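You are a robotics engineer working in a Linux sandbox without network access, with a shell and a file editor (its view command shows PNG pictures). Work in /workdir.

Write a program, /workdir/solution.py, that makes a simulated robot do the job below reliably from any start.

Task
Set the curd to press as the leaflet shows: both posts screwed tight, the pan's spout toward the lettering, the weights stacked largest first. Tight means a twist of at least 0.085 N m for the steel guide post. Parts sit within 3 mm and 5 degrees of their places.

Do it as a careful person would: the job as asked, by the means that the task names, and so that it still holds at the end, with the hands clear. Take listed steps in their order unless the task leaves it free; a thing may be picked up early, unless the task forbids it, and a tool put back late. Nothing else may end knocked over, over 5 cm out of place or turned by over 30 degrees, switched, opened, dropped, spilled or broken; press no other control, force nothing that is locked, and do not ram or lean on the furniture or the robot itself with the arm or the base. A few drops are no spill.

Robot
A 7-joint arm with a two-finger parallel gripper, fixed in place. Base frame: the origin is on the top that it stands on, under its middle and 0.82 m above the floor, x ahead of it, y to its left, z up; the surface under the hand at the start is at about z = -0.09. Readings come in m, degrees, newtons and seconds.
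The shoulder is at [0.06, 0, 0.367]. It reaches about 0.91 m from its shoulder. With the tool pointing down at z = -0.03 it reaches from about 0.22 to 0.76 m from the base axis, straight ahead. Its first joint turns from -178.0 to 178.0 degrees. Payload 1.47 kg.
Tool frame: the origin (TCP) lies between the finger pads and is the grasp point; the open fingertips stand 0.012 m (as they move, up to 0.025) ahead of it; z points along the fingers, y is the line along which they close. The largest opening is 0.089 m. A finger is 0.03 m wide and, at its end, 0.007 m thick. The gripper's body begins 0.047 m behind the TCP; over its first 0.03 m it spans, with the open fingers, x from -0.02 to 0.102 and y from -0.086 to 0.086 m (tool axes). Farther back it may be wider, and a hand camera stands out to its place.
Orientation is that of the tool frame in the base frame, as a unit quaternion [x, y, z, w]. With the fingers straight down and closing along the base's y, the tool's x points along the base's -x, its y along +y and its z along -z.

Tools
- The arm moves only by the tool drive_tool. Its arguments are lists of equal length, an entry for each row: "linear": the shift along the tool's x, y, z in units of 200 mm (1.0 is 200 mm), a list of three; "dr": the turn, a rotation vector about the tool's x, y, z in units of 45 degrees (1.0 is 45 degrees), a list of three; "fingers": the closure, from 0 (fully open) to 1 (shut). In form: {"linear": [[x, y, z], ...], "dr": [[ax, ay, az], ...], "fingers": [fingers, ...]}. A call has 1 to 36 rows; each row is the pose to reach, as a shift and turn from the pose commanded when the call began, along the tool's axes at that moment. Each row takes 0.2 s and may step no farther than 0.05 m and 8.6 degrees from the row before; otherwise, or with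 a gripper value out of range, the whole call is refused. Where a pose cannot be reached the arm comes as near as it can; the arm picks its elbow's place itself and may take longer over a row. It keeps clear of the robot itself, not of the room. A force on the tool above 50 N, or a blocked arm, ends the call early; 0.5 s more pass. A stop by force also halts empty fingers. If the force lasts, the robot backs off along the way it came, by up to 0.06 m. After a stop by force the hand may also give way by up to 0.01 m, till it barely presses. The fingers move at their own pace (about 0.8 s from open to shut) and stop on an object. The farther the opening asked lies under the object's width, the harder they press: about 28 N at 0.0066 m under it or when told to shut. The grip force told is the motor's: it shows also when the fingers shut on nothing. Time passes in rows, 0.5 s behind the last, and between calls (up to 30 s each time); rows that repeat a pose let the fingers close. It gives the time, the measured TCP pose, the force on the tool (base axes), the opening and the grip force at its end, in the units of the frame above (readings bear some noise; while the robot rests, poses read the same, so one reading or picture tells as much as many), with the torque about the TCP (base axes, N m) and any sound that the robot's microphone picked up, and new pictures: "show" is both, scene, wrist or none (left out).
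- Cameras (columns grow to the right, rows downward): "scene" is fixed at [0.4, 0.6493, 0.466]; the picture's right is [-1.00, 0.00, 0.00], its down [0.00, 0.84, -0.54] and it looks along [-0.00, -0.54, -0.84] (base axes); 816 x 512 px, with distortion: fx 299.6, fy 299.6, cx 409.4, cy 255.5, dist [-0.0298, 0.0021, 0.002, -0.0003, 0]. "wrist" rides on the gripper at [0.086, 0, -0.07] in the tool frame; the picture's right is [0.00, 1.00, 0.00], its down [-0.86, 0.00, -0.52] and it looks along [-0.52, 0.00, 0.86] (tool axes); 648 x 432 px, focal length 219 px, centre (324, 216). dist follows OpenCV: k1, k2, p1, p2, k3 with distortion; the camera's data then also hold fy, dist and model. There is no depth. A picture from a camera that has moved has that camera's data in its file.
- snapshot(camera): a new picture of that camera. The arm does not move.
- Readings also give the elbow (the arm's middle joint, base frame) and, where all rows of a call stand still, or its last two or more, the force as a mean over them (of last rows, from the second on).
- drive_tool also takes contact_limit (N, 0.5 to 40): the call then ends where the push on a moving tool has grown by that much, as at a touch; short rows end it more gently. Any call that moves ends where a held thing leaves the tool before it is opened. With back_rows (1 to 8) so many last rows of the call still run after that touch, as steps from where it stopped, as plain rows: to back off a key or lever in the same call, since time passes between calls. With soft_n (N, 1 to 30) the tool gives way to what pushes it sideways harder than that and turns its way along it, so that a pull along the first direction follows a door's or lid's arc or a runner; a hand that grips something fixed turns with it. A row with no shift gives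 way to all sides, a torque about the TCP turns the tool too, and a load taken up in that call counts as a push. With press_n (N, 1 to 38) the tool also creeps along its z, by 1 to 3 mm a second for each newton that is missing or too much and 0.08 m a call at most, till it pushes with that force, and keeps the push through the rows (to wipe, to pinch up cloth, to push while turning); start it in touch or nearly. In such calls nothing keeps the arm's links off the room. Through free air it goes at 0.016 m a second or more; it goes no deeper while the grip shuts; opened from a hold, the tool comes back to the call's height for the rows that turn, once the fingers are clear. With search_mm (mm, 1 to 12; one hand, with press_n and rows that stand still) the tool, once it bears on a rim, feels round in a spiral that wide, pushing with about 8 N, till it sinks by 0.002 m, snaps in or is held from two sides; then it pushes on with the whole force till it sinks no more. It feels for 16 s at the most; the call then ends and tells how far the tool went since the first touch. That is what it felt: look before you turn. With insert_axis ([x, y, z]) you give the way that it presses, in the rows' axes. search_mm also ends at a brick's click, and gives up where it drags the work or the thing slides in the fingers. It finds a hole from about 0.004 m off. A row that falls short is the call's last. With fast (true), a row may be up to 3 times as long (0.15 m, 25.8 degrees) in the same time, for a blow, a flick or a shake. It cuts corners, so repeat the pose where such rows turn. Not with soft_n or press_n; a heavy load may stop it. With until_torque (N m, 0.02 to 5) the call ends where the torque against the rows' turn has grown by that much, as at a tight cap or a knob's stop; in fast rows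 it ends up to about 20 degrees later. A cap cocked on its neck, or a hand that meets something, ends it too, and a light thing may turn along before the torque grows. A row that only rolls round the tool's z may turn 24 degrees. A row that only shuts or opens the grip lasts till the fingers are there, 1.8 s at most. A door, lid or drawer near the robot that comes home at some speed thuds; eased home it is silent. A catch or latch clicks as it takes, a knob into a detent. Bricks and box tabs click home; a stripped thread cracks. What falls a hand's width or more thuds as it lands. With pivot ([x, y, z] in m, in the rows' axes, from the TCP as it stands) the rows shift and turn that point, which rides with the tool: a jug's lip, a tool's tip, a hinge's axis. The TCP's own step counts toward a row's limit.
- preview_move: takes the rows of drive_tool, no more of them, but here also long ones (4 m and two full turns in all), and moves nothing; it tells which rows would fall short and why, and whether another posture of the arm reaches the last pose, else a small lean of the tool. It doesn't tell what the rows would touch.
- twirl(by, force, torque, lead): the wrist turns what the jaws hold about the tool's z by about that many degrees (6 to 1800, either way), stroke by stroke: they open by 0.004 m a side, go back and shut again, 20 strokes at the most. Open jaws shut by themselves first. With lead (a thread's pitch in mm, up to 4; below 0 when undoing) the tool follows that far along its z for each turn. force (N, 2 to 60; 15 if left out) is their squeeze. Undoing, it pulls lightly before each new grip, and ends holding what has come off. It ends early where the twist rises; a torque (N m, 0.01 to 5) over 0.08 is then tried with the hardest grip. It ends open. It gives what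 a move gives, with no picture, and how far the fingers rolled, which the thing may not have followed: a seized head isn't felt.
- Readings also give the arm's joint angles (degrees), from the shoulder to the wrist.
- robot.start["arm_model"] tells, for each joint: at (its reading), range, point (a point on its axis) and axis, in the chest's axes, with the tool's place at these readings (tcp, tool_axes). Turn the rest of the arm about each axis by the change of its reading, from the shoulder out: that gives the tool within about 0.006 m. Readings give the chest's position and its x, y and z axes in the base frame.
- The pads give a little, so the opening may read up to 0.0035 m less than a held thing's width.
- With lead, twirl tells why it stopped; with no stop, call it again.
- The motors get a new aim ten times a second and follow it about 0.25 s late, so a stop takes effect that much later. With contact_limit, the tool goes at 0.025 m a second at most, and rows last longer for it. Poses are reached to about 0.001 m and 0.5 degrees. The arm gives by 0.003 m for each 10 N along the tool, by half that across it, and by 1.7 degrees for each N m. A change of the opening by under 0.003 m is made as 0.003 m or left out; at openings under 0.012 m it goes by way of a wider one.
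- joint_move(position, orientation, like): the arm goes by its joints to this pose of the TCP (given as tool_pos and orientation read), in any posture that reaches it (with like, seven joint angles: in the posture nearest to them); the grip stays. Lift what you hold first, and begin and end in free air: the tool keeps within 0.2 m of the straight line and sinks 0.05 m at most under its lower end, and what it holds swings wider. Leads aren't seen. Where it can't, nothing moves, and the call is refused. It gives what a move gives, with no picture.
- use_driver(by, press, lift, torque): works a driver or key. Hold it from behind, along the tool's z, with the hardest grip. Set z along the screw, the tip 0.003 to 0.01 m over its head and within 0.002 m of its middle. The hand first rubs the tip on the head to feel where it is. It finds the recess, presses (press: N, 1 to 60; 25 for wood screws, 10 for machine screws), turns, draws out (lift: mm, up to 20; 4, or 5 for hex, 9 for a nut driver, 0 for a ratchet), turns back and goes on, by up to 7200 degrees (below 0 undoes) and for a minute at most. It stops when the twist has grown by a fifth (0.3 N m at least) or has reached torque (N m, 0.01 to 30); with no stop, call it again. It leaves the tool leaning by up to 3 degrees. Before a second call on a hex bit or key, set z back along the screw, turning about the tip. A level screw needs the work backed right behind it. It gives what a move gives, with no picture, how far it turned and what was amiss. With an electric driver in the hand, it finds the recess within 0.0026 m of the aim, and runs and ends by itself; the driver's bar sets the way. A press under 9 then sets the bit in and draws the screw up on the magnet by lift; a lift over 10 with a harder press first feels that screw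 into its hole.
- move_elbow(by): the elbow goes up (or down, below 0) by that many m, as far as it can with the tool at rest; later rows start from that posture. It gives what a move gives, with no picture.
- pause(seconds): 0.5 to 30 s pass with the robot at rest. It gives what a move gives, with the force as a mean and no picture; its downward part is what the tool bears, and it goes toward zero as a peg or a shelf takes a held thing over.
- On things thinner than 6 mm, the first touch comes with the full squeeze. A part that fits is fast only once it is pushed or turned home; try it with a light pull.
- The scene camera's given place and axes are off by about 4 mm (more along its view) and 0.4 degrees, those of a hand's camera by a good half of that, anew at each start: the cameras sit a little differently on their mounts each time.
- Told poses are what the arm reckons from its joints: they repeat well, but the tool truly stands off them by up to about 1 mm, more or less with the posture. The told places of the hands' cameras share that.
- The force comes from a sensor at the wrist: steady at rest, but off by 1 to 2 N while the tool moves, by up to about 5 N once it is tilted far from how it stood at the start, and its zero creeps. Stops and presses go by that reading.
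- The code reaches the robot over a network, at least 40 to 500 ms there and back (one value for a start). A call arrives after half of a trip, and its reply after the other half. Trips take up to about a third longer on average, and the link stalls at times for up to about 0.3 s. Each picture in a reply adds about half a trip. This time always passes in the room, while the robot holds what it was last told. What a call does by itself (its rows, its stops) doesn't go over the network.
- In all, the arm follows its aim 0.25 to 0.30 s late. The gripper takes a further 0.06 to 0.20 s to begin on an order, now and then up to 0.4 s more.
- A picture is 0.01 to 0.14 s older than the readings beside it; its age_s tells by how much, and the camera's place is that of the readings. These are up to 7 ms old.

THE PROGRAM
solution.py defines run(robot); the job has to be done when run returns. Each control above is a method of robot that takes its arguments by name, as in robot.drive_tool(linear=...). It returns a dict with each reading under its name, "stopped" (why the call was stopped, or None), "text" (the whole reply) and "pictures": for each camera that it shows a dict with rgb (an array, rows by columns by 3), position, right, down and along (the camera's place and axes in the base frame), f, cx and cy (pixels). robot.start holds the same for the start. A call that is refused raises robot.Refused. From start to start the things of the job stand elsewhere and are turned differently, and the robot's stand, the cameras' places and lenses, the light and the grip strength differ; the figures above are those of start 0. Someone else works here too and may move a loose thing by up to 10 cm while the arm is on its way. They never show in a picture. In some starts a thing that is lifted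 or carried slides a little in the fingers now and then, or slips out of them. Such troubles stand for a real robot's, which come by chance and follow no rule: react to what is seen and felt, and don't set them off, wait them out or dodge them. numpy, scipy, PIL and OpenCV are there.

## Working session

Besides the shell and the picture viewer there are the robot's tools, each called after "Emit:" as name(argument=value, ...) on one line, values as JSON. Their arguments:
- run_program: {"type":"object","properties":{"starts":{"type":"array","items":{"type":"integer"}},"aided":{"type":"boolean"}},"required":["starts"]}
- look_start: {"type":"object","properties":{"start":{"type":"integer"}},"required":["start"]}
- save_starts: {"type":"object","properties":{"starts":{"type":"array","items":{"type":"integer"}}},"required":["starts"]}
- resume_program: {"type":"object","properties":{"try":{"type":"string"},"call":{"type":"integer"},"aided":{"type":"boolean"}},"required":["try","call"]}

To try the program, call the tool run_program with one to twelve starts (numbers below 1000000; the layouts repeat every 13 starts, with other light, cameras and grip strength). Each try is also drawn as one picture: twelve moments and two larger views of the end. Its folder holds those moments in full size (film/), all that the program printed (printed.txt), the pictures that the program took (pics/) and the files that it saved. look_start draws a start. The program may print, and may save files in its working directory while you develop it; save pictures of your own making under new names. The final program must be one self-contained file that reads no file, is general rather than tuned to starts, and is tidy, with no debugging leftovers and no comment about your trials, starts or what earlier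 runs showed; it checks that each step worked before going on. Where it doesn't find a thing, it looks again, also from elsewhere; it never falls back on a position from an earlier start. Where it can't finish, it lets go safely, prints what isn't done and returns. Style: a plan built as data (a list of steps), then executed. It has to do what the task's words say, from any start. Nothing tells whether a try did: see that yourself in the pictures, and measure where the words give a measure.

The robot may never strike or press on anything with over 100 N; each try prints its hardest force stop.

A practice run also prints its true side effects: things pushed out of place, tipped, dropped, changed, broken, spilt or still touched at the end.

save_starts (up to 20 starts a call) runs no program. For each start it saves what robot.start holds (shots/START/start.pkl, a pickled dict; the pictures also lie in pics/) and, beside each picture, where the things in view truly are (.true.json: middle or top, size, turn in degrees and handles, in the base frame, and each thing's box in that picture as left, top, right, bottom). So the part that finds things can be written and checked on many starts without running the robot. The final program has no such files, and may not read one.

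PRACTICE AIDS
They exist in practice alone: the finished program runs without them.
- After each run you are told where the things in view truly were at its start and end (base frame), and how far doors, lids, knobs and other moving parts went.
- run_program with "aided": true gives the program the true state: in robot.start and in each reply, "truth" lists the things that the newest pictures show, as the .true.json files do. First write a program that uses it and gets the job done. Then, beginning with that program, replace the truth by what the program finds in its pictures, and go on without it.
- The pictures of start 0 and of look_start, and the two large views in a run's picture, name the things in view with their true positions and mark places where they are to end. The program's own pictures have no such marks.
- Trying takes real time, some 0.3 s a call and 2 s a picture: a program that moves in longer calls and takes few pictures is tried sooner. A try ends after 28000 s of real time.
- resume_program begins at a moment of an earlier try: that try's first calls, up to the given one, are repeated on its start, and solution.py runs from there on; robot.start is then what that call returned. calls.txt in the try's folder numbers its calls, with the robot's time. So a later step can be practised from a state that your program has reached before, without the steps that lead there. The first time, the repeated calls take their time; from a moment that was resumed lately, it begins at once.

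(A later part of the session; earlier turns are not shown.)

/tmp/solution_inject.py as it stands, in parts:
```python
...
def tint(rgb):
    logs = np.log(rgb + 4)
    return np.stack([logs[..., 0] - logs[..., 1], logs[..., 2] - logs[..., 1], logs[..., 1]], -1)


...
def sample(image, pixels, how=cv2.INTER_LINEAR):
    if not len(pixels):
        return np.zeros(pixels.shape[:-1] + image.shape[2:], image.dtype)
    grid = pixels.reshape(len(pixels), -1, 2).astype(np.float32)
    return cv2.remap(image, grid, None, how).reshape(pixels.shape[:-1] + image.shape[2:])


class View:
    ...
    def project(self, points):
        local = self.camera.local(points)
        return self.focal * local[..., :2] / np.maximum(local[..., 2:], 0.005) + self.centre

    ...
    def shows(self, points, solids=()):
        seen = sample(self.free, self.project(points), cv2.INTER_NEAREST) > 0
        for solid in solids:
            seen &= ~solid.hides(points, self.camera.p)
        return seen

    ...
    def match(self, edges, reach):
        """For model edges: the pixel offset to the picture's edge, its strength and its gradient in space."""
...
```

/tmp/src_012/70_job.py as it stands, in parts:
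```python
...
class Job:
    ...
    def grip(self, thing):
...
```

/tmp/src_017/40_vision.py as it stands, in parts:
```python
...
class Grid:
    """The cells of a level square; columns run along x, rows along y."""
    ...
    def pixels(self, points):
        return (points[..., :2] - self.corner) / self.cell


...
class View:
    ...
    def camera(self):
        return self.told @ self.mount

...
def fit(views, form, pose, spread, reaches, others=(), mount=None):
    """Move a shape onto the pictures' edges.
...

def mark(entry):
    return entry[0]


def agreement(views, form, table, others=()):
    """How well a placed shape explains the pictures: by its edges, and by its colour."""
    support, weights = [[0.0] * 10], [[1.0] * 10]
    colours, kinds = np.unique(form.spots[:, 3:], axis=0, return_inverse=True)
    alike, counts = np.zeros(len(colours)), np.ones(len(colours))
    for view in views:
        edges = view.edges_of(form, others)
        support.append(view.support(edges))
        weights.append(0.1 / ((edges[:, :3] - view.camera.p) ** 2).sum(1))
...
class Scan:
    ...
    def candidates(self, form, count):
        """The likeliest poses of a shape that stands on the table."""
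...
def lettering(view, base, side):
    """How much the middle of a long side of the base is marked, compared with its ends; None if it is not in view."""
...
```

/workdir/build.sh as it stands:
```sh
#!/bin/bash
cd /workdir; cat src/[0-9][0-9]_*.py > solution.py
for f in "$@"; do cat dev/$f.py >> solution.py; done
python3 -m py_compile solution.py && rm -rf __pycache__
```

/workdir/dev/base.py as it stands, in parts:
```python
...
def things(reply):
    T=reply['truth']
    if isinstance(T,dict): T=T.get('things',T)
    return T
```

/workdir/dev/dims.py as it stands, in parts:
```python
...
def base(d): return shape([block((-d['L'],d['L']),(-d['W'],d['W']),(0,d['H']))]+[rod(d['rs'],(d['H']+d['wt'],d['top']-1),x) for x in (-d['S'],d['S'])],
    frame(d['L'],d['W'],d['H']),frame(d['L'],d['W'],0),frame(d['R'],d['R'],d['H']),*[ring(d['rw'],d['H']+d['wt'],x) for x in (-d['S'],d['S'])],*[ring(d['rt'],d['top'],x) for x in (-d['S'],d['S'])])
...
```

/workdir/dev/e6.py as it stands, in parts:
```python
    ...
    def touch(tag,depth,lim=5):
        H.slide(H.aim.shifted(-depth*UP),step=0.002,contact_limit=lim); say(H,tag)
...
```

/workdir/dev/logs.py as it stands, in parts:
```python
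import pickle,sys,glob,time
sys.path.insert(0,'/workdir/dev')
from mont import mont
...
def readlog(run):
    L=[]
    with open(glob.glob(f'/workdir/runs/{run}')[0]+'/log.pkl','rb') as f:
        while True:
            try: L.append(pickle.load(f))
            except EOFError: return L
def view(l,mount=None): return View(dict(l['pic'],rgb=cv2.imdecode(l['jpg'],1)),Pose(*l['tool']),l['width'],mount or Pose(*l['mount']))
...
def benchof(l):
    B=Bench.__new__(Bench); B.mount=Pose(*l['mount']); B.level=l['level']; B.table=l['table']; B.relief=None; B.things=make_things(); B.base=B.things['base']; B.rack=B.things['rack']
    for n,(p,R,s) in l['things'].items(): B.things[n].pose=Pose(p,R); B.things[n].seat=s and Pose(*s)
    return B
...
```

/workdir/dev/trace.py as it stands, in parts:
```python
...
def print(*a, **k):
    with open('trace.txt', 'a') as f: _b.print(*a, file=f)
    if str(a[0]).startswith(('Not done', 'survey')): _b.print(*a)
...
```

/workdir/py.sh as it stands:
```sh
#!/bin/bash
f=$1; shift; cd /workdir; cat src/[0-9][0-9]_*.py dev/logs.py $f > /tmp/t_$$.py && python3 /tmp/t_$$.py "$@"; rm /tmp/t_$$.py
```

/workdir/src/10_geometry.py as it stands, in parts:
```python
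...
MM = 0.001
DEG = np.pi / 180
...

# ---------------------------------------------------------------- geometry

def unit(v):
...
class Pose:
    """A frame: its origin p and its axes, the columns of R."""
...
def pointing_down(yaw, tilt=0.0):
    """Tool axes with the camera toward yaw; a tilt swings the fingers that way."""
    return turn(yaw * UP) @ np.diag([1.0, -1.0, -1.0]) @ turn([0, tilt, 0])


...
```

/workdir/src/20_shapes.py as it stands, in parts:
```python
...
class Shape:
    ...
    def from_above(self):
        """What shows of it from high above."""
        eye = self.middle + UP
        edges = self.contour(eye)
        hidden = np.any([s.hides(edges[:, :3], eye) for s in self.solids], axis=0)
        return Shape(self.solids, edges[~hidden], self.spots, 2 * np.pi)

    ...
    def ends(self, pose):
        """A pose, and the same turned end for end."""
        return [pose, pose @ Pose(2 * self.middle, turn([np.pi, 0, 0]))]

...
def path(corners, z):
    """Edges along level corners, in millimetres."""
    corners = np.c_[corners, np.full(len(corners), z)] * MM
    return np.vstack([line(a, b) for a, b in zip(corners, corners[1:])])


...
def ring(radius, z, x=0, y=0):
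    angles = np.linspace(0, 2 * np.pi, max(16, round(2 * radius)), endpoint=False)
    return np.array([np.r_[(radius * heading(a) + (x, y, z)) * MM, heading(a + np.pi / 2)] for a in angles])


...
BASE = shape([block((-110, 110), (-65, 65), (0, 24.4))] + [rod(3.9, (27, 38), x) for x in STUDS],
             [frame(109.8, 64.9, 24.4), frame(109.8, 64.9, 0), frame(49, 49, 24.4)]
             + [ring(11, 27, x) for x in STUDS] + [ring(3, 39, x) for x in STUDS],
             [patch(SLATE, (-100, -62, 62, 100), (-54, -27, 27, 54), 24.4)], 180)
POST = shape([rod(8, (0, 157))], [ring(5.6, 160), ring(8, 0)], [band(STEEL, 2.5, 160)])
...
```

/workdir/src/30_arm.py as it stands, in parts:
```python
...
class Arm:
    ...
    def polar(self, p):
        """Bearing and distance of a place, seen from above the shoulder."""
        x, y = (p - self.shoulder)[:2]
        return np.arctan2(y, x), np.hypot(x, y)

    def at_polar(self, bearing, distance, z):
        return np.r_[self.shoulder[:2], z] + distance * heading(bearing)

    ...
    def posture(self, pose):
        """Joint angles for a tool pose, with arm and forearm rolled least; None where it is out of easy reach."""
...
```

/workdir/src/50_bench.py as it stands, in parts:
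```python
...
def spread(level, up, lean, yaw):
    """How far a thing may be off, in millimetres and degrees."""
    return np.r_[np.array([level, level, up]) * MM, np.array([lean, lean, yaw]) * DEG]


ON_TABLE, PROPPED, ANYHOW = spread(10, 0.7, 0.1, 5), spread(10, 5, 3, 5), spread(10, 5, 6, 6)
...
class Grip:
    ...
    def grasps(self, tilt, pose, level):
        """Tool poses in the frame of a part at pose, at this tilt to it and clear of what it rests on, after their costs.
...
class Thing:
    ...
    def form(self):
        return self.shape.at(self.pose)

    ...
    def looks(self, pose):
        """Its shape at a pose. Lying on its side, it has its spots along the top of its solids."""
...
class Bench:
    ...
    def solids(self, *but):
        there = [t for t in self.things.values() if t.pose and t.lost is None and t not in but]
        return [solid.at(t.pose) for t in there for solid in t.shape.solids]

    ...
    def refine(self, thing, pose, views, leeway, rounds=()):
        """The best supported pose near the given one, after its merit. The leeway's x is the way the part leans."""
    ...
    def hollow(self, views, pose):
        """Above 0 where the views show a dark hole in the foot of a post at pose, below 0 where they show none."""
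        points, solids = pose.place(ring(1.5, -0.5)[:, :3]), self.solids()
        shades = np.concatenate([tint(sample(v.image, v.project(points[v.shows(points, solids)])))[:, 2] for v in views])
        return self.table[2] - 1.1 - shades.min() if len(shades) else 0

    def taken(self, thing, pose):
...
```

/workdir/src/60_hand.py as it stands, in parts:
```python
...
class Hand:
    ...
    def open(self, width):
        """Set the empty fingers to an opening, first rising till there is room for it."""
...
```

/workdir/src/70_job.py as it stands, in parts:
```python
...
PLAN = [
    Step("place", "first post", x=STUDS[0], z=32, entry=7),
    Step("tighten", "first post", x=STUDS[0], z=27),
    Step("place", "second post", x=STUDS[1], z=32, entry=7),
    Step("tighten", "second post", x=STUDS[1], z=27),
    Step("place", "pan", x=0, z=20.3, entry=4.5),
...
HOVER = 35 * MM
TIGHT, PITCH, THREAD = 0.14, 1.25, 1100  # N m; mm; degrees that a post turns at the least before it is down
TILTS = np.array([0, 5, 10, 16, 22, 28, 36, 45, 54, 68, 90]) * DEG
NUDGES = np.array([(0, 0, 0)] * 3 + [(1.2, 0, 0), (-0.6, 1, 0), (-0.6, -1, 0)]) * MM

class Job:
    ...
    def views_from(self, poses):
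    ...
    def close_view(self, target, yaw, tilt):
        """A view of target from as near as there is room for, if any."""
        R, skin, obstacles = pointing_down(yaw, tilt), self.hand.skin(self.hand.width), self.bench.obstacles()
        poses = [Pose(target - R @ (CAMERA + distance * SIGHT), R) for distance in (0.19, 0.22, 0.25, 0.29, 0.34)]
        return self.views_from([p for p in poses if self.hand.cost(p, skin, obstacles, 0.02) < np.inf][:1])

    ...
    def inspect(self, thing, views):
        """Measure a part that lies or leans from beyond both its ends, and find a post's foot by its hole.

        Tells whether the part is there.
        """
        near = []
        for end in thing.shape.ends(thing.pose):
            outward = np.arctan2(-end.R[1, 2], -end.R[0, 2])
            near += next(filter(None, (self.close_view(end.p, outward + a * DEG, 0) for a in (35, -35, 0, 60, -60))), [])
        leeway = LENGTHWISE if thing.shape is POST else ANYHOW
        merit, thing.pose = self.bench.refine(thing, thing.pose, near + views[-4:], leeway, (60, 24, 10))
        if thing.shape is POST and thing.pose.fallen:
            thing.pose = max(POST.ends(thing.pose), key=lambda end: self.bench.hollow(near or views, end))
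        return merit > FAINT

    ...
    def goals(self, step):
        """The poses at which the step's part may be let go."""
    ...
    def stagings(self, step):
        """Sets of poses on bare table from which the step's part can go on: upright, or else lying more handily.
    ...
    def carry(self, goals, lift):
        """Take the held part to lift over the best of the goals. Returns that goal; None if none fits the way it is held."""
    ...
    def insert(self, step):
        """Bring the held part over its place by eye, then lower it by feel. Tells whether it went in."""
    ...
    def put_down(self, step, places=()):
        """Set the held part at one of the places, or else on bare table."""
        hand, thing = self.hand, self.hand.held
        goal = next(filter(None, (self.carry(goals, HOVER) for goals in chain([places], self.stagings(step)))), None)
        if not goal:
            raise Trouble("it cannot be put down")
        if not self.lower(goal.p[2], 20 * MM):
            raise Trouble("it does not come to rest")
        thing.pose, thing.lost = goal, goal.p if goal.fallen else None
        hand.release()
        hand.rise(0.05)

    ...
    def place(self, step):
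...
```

View /tmp/a.png

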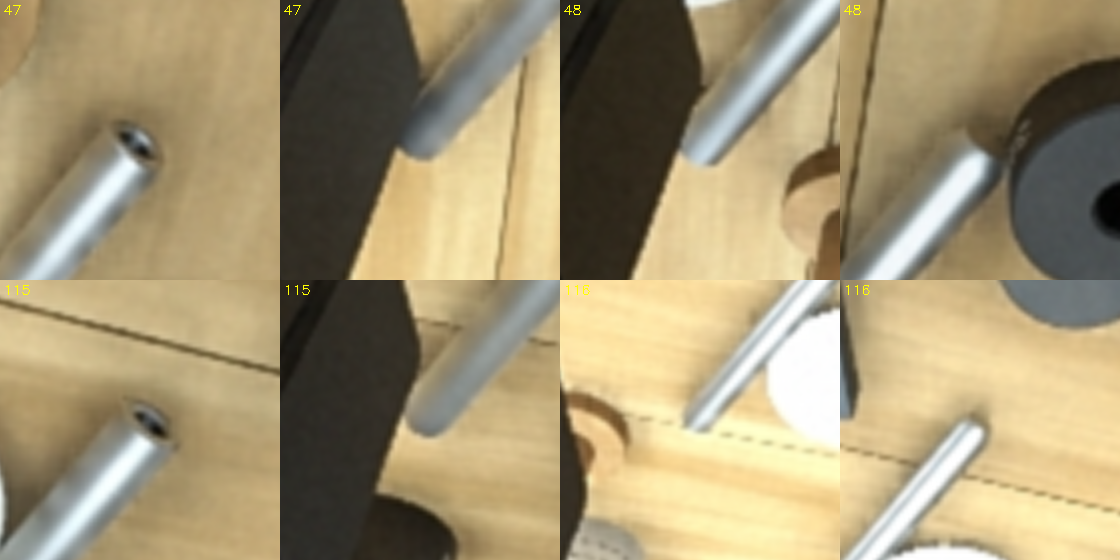

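```bash
cd /workdir && cat > /tmp/t1.py <<'E'
import re
for run in ('026_start76','026_start59','026_start74','026_start77'):
    L=readlog(run); T=open(glob.glob(f'/workdir/runs/{run}')[0]+'/trace.txt').read().split('\n')
    near=[]
    for ln in T:
        m=re.match(r'\s+view (\d+)',ln)
        if m: near.append(int(m[1]))
        if 'seek:' in ln: near=[]
        if 'inspect:' in ln and 'lean 0.' not in ln and near:
            name='first post' if 'first' in ln else 'second post'
            l=L[near[-1]+1]; B=benchof(l); P=B.things[name].pose
            V=[view(L[i]) for i in near]
            out=[]; ims=[]
            for e in POST.ends(P):
                pts=e.place(np.vstack([ring(r,-0.5)[:,:3] for r in (1,2,3)]))
                sh=[tint(sample(v.image,v.project(pts[v.shows(pts,B.solids())])))[:,2] for v in V]
                sh=[s for s in sh if len(s)>8]
                out.append([(round(float(B.table[2]-s.min()),2),round(float(np.ptp(s)),2)) for s in sh])
            print(run,near,out)
E
./py.sh /tmp/t1.py
```

```text
026_start76 [47, 48] [[(1.09, 0.3)], [(1.46, 1.38)]]
026_start76 [115, 116] [[(1.15, 0.77)], [(0.33, 0.15)]]
026_start76 [158, 159] [[(1.98, 1.6)], [(0.39, 0.02)]]
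026_start59 [45, 46] [[(1.07, 0.71)], [(0.6, 0.13)]]
026_start59 [57, 58] [[(1.47, 0.97)], [(0.35, 0.13)]]
026_start59 [70] [[], [(0.66, 0.14)]]
026_start74 [22] [[(2.22, 1.0)], []]
026_start74 [33, 34] [[(1.87, 1.21)], [(0.65, 0.05)]]
026_start77 [22] [[], [(0.79, 0.17)]]
026_start77 [27] [[], [(1.13, 0.39)]]
026_start77 [32] [[], [(1.2, 0.5)]]
026_start77 [37] [[], [(0.9, 0.57)]]
026_start77 [42] [[], []]
```

```bash
cd /workdir && cat dev/ed.py && awk 'length>120{print FILENAME":"FNR": "length}' src/*.py | wc -l; awk 'length>120{print FILENAME":"FNR": "$0}' src/*.py; python3 -c "import pyflakes" 2>&1; python3 --version
```

```text
def sub(path,a,b):
    path='/workdir/src/'+path; s=open(path).read(); assert s.count(a)==1,(path,s.count(a),a); open(path,'w').write(s.replace(a,b))
26
src/40_vision.py:83:         warp = np.array([[self.focal, 0, self.centre[0]], [0, self.focal, self.centre[1]], [0, 0, 1]]) @ camera.R.T @ plane
src/40_vision.py:230:         for yaw in np.linspace(0, form.symmetry, 1 + int(form.symmetry * form.radius / (2 * grid.cell)), endpoint=False):
src/40_vision.py:291:         near = ndimage.map_coordinates(self.distances, [layers, *self.grid.pixels(points).T[::-1]], order=1, mode="nearest")
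src/50_bench.py:29:     The fingers close on it at height or, if it has fallen over, at one of the spare heights. Their tips pass that point by depth, but
src/50_bench.py:53:         """Tool poses in the frame of a part at pose, at this tilt to it and clear of what it rests on, after their costs.
src/50_bench.py:132:               Thing("curd", CURD, Grip(51, 26, 14, lowest=9, opening=45), toppled=90, reversible=True, leeway=spread(10, 2, 4, 1)),
src/50_bench.py:135:               Thing("bar", BAR, Grip(12, 80, 15, lowest=18, spare=(50, 70, 88), places=across_bar), cell=3 * MM, toppled=101),
src/50_bench.py:139:     things += [Thing(name, POST, Grip(16, 134, 17, spare=(88, 68, 108, 48, 138, 22)), toppled=90, leeway=spread(3, 0.2, 0.5, 1))
src/50_bench.py:200:         shades = np.concatenate([tint(sample(v.image, v.project(points[v.shows(points, solids)])))[:, 2] for v in views])
src/50_bench.py:223:                 fits[thing.shape] = [self.refine(thing, pose, views, thing.leeway) for pose in starts + [thing.pose] if pose]
src/50_bench.py:239:         grid, starts = Grid(centre, half, max(thing.cell, half / 200)), [(pose, ON_TABLE) for pose in [thing.pose] + hints]
src/50_bench.py:243:                 poses = scan.candidates(thing.looks(rest).from_above() if rest.fallen else thing.shape, 3 if height else 8)
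src/60_hand.py:157:                 way = [self.arm.posture(Pose(p, b.R)) for p in np.linspace(a.p, b.p, 2 + int(abs(a.p[2] - b.p[2]) / 0.03))]
src/60_hand.py:196:         """One leg of a route; short legs and those straight down stop at a touch. It is resumed if nothing stopped it."""
src/70_job.py:85:             views += self.views_from(Pose(self.arm.at_polar(bearing + a * DEG, 0.5, z), pointing_down(bearing + a * DEG, 20 * DEG))
src/70_job.py:91:             poses = [fit(views, BASE, pose, spread(10, 10, 0.1, 5), (6, 4, 3, 2, 2)) for pose in scan.candidates(BASE, 4)]
src/70_job.py:92:             merit, pose = max(((bench.merit(self.base, pose, views), pose) for pose in poses), key=mark, default=(0, None))
src/70_job.py:138:         marks = {side: [m for m in (lettering(v, self.base.pose, side) for v in sides[side]) if m is not None] for side in sides}
src/70_job.py:188:             near += next(filter(None, (self.close_view(end.p, outward + a * DEG, 0) for a in (35, -35, 0, 60, -60))), [])
src/70_job.py:229:         """Whether the step's part is in its place; where the given views leave doubt, it is looked at from elsewhere."""
src/70_job.py:256:         merit = np.minimum(room, 0.08 if thing.pose.fallen else 0.04) - 0.05 * np.linalg.norm(spots - thing.pose.p, axis=1)
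src/70_job.py:298:         grasps = [entry for tilt in np.r_[TILTS, -TILTS[1:]] for entry in thing.grip.grasps(tilt, pose, self.bench.level)]
src/70_job.py:369:         """Take the held part to lift over the best of the goals. Returns that goal; None if none fits the way it is held."""
src/70_job.py:386:         """Steer the held part by eye to an offset from a place on the base. Returns that place; None if the part slid."""
src/70_job.py:404:         """Lower the held part till it bears. Tells whether its foot is then near height z; if not, it is lifted again."""
src/70_job.py:474:         """Turn what the fingers are round till it is tight. Where it binds early, it is backed off once and run in anew."""
Traceback (most recent call last):
  File "<string>", line 1, in <module>
    import pyflakes
ModuleNotFoundError: No module named 'pyflakes'
Python 3.13.15
```

```bash
cd /workdir && cp -r src /tmp/src_026 && cat > /tmp/e.py <<'E'
import sys; sys.path.insert(0,'/workdir/dev'); from ed import sub
sub('10_geometry.py','import re\n','''"""Sets the curd to press as the leaflet shows.

The hand's camera surveys the table, and the parts are found by fitting their shapes to the edges in its pictures.
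Then the steps of PLAN are worked through: a part is grasped, steered over its place by eye, lowered by feel and
looked at to see that it sits. One that was moved, slid in the fingers or fell is found again and taken anew.
"""
import re
''')
sub('40_vision.py','''        warp = np.array([[self.focal, 0, self.centre[0]], [0, self.focal, self.centre[1]], [0, 0, 1]]) @ camera.R.T @ plane
''','''        lens = np.array([[self.focal, 0, self.centre[0]], [0, self.focal, self.centre[1]], [0, 0, 1]])
        warp = lens @ camera.R.T @ plane
''')
sub('40_vision.py','''        for yaw in np.linspace(0, form.symmetry, 1 + int(form.symmetry * form.radius / (2 * grid.cell)), endpoint=False):
''','''        turns = 1 + int(form.symmetry * form.radius / (2 * grid.cell))
        for yaw in np.linspace(0, form.symmetry, turns, endpoint=False):
''')
sub('40_vision.py','''        near = ndimage.map_coordinates(self.distances, [layers, *self.grid.pixels(points).T[::-1]], order=1, mode="nearest")
''','''        columns, rows = self.grid.pixels(points).T
        near = ndimage.map_coordinates(self.distances, [layers, rows, columns], order=1, mode="nearest")
''')
sub('50_bench.py','''    The fingers close on it at height or, if it has fallen over, at one of the spare heights. Their tips pass that point by depth, but
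    stay above lowest. A soft part is held at a set opening.
''','''    The fingers close on it at height or, if it has fallen over, at one of the spare heights. Their tips pass that
    point by depth, but stay above lowest. A soft part is held at a set opening.
''')
sub('50_bench.py','''"""Tool poses in the frame of a part at pose, at this tilt to it and clear of what it rests on, after their costs.
''','''"""Tool poses in the frame of a part at pose, at this tilt and clear of what it rests on, after their costs.
''')
sub('50_bench.py','''opening=45), toppled=90, reversible=True, leeway=spread(10, 2, 4, 1)),''','''opening=45), toppled=90, reversible=True,
                    leeway=spread(10, 2, 4, 1)),''')
sub('50_bench.py','''places=across_bar), cell=3 * MM, toppled=101),''','''places=across_bar), cell=3 * MM,
                    toppled=101),''')
sub('50_bench.py','''138, 22)), toppled=90, leeway=spread(3, 0.2, 0.5, 1))
               for name in''','''138, 22)), toppled=90,
                     leeway=spread(3, 0.2, 0.5, 1)) for name in''')
sub('50_bench.py','''        """Above 0 where the views show a dark hole in the foot of a post at pose, below 0 where they show none."""
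        points, solids = pose.place(ring(1.5, -0.5)[:, :3]), self.solids()
        shades = np.concatenate([tint(sample(v.image, v.project(points[v.shows(points, solids)])))[:, 2] for v in views])
        return self.table[2] - 1.1 - shades.min() if len(shades) else 0
''','''        """Above 0 where the views show a bore in the foot of a post at pose, below 0 where they show a plain face."""
        points, solids = pose.place(np.vstack([ring(radius, -0.5)[:, :3] for radius in (1, 2, 3)])), self.solids()
        faces = [tint(sample(view.image, view.project(points[view.shows(points, solids)])))[:, 2] for view in views]
        return max((np.ptp(shades) - 0.55 for shades in faces if len(shades) > 8), default=0)
''')
sub('50_bench.py','''                fits[thing.shape] = [self.refine(thing, pose, views, thing.leeway) for pose in starts + [thing.pose] if pose]
''','''                starts += [thing.pose] if thing.pose else []
                fits[thing.shape] = [self.refine(thing, pose, views, thing.leeway) for pose in starts]
''')
sub('50_bench.py','''        grid, starts = Grid(centre, half, max(thing.cell, half / 200)), [(pose, ON_TABLE) for pose in [thing.pose] + hints]
''','''        grid = Grid(centre, half, max(thing.cell, half / 200))
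        starts = [(pose, ON_TABLE) for pose in [thing.pose] + hints]
''')
sub('50_bench.py','''                poses = scan.candidates(thing.looks(rest).from_above() if rest.fallen else thing.shape, 3 if height else 8)
''','''                form = thing.looks(rest).from_above() if rest.fallen else thing.shape
                poses = scan.candidates(form, 3 if height else 8)
''')
sub('60_hand.py','''                way = [self.arm.posture(Pose(p, b.R)) for p in np.linspace(a.p, b.p, 2 + int(abs(a.p[2] - b.p[2]) / 0.03))]
''','''                places = np.linspace(a.p, b.p, 2 + int(abs(a.p[2] - b.p[2]) / 0.03))
                way = [self.arm.posture(Pose(p, b.R)) for p in places]
''')
sub('60_hand.py','''"""One leg of a route; short legs and those straight down stop at a touch. It is resumed if nothing stopped it."""''',
'''"""One leg of a route, resumed if it falls short. Short legs and those straight down stop at a touch."""''')
sub('70_job.py','''            views += self.views_from(Pose(self.arm.at_polar(bearing + a * DEG, 0.5, z), pointing_down(bearing + a * DEG, 20 * DEG))
                                     for a in turns)
''','''            views += self.views_from(Pose(self.arm.at_polar(way, 0.5, z), pointing_down(way, 20 * DEG))
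                                     for way in bearing + np.radians(turns))
''')
sub('70_job.py','''            poses = [fit(views, BASE, pose, spread(10, 10, 0.1, 5), (6, 4, 3, 2, 2)) for pose in scan.candidates(BASE, 4)]
            merit, pose = max(((bench.merit(self.base, pose, views), pose) for pose in poses), key=mark, default=(0, None))
''','''            fits = [fit(views, BASE, p, spread(10, 10, 0.1, 5), (6, 4, 3, 2, 2)) for p in scan.candidates(BASE, 4)]
            merit, pose = max(((bench.merit(self.base, p, views), p) for p in fits), key=mark, default=(0, None))
''')
sub('70_job.py','''        marks = {side: [m for m in (lettering(v, self.base.pose, side) for v in sides[side]) if m is not None] for side in sides}
        marks = {side: np.mean(marks[side]) if marks[side] else 0.1 for side in sides}
''','''        marks = {}
        for side, seen in sides.items():
            shown = [m for m in (lettering(view, self.base.pose, side) for view in seen) if m is not None]
            marks[side] = np.mean(shown) if shown else 0.1
''')
sub('70_job.py','''            near += next(filter(None, (self.close_view(end.p, outward + a * DEG, 0) for a in (35, -35, 0, 60, -60))), [])
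        leeway''','''            near += first(self.close_view(end.p, outward + aside * DEG, 0) for aside in (35, -35, 0, 60, -60)) or []
        near = near or self.close_view(thing.form.middle, self.arm.polar(thing.pose.p)[0], 25 * DEG)
        if not near:
            return False
        leeway''')
sub('70_job.py','self.bench.hollow(near or views, end)','self.bench.hollow(near, end)')
sub('70_job.py','''"""Whether the step's part is in its place; where the given views leave doubt, it is looked at from elsewhere."""''',
'''"""Whether the step's part is in its place; where the views leave doubt, it is looked at from elsewhere."""''')
sub('70_job.py','''        merit = np.minimum(room, 0.08 if thing.pose.fallen else 0.04) - 0.05 * np.linalg.norm(spots - thing.pose.p, axis=1)
''','''        ample = 0.08 if thing.pose.fallen else 0.04
        merit = np.minimum(room, ample) - 0.05 * np.linalg.norm(spots - thing.pose.p, axis=1)
''')
sub('70_job.py','''        grasps = [entry for tilt in np.r_[TILTS, -TILTS[1:]] for entry in thing.grip.grasps(tilt, pose, self.bench.level)]
''','''        grasps = [entry for tilt in TILTS for entry in thing.grip.grasps(tilt, pose, self.bench.level)]
''')
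sub('70_job.py','''TILTS = np.array([0, 5, 10, 16, 22, 28, 36, 45, 54, 68, 90]) * DEG
''','''TILTS = [0] + [way * tilt * DEG for way in (1, -1) for tilt in (5, 10, 16, 22, 28, 36, 45, 54, 68, 90)]
''')
sub('70_job.py','''"""Take the held part to lift over the best of the goals. Returns that goal; None if none fits the way it is held."""''',
'''"""Take the held part to lift over the best of the goals. Returns that goal; None if none fits the hold."""''')
sub('70_job.py','''"""Steer the held part by eye to an offset from a place on the base. Returns that place; None if the part slid."""''',
'''"""Steer the held part by eye to an offset from a place on the base. Returns that place; None if it slid."""''')
sub('70_job.py','''"""Lower the held part till it bears. Tells whether its foot is then near height z; if not, it is lifted again."""''',
'''"""Lower the held part till it bears. Tells whether its foot is then near height z; if not, it is lifted."""''')
sub('70_job.py','''"""Turn what the fingers are round till it is tight. Where it binds early, it is backed off once and run in anew."""''',
'''"""Turn what the fingers are round till it is tight. If it binds early, it is backed off and run in anew."""''')
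sub('70_job.py','''        goal = next(filter(None, (self.carry(goals, HOVER) for goals in chain([places], self.stagings(step)))), None)
''','''        goal = first(self.carry(goals, HOVER) for goals in chain([places], self.stagings(step)))
''')
sub('40_vision.py','''def mark(entry):
    return entry[0]


''','')
sub('10_geometry.py','''# ---------------------------------------------------------------- geometry
''','''def mark(entry):
    """The number that heads an entry, by which entries are ranked."""
    return entry[0]


def first(attempts):
    """The first of some attempts that gave a result, or None; the later ones are not made."""
    return next(filter(None, attempts), None)


# ---------------------------------------------------------------- geometry
''')
E
python3 /tmp/e.py && grep -n "first" src/60_hand.py src/50_bench.py | head -20;  awk 'length>120{print FILENAME":"FNR": "$0}' src/*.py
```

```text
src/60_hand.py:78:        """Set the empty fingers to an opening, first rising till there is room for it."""
src/60_hand.py:105:        for solid, first in [(s, 0) for s in obstacles] + [(s, -12) for s in STAND]:
src/60_hand.py:106:            gap = (solid.distance(balls[first:]) - radii[first:]).min()
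src/60_hand.py:154:        def clear(first, second):
src/60_hand.py:155:            (a, qa), (b, qb) = first, second
src/50_bench.py:104:        """Whether it can go to its place without being stood up first."""
src/50_bench.py:142:                     leeway=spread(3, 0.2, 0.5, 1)) for name in ("first post", "second post")]
src/50_bench.py:154:        self.things, self.first_views = make_things(), []
src/50_bench.py:172:        """The clutter first, which is only roughly known, then the table and the things."""
src/50_bench.py:218:        """Look for things that stand on the table about centre, the best supported first. Returns those not found."""
src/50_bench.py:238:        What the first views already showed at a place does not count.
src/50_bench.py:253:            old = 1 if self.taken(thing, pose) else max(0, self.merit(thing, pose, self.first_views))
```

```bash
cd /workdir && sed -i 's/^def first(attempts)/def first_of(attempts)/; ' src/10_geometry.py && sed -i 's/\bfirst(self/first_of(self/' src/70_job.py && grep -n "first_of" src/* | cut -c1-150; awk 'length>120{print FILENAME":"FNR": "$0}' src/*.py
for d in runs/01[2378]_* runs/023_*; do grep -B3 -A1 -H "slipped out of the fingers" $d/trace.txt 2>/dev/null | grep -A1 -B3 TROUBLE | grep -E "TROUBLE|^[^ ]*-place| p \[" | tail -3 | sed 's/runs\///; s/\/trace.txt//; s/  */ /g; s/miss.*//' | cut -c1-110; done
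```

```text
src/10_geometry.py:37:def first_of(attempts):
src/70_job.py:190:            near += first_of(self.close_view(end.p, outward + aside * DEG, 0) for aside in (35, -35, 0, 60, -60)) or []
src/70_job.py:443:        goal = first_of(self.carry(goals, HOVER) for goals in chain([places], self.stagings(step)))
013_start21- 790.8 drive place/take p [ 747. -363.6 -57.4] 
013_start21- 795.2 drive place/take p [ 746.6 -363.5 -16.3] 
013_start21: TROUBLE in drive_tool place/take: it slipped out of the fingers
013_start23- 365.5 drive insert/carry p [655.2 170.6 136.5] 
013_start23: TROUBLE in drive_tool insert/carry: it slipped out of the fingers
013_start25- 568.7 drive insert/carry p [ 237.3 -209.3 184.2] 
013_start25: TROUBLE in drive_tool insert/carry: it slipped out of the fingers
013_start26- 613.8 drive place/take p [296.4 434. -48.3] 
013_start26- 617.5 drive place/take p [296.3 434.4 -25. ] 
013_start26: TROUBLE in drive_tool place/take: it slipped out of the fingers
013_start28- 103.9 drive insert/carry p [573.8 204.4 130.4] 
013_start28: TROUBLE in joint_move insert/carry: it slipped out of the fingers
017_start38- 428.4 drive put_down/carry p [ 372. -122.6 174.9] 
017_start38: TROUBLE in drive_tool put_down/carry: it slipped out of the fingers
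017_start40- 978.6 drive place/take p [731.5 101.9 -55.5] 
017_start40- 985.1 drive place/take p [731.1 102.4 -10.9] 
017_start40: TROUBLE in drive_tool place/take: it slipped out of the fingers
017_start45: TROUBLE in drive_tool insert/carry: it slipped out of the fingers
017_start45- 844.0 drive insert/carry p [242.2 101.2 249.4] 
017_start45: TROUBLE in joint_move insert/carry: it slipped out of the fingers
017_start48- 537.2 drive insert/carry p [571.4 415.9 111.5] 
017_start48: TROUBLE in joint_move insert/carry: it slipped out of the fingers
018_start48: TROUBLE in drive_tool insert/carry: it slipped out of the fingers
018_start48- 853.0 drive insert/carry p [719.1 129.8 68.5] 
018_start48: TROUBLE in drive_tool insert/carry: it slipped out of the fingers
023_start72- 577.9 drive place/take p [722.7 368.6 -25.2] 
023_start72- 585.1 drive place/take p [723. 368.7 18.4] 
023_start72: TROUBLE in drive_tool place/take: it slipped out of the fingers
```

```bash
cd /workdir && ./build.sh trace
```

```text
(no output)
```

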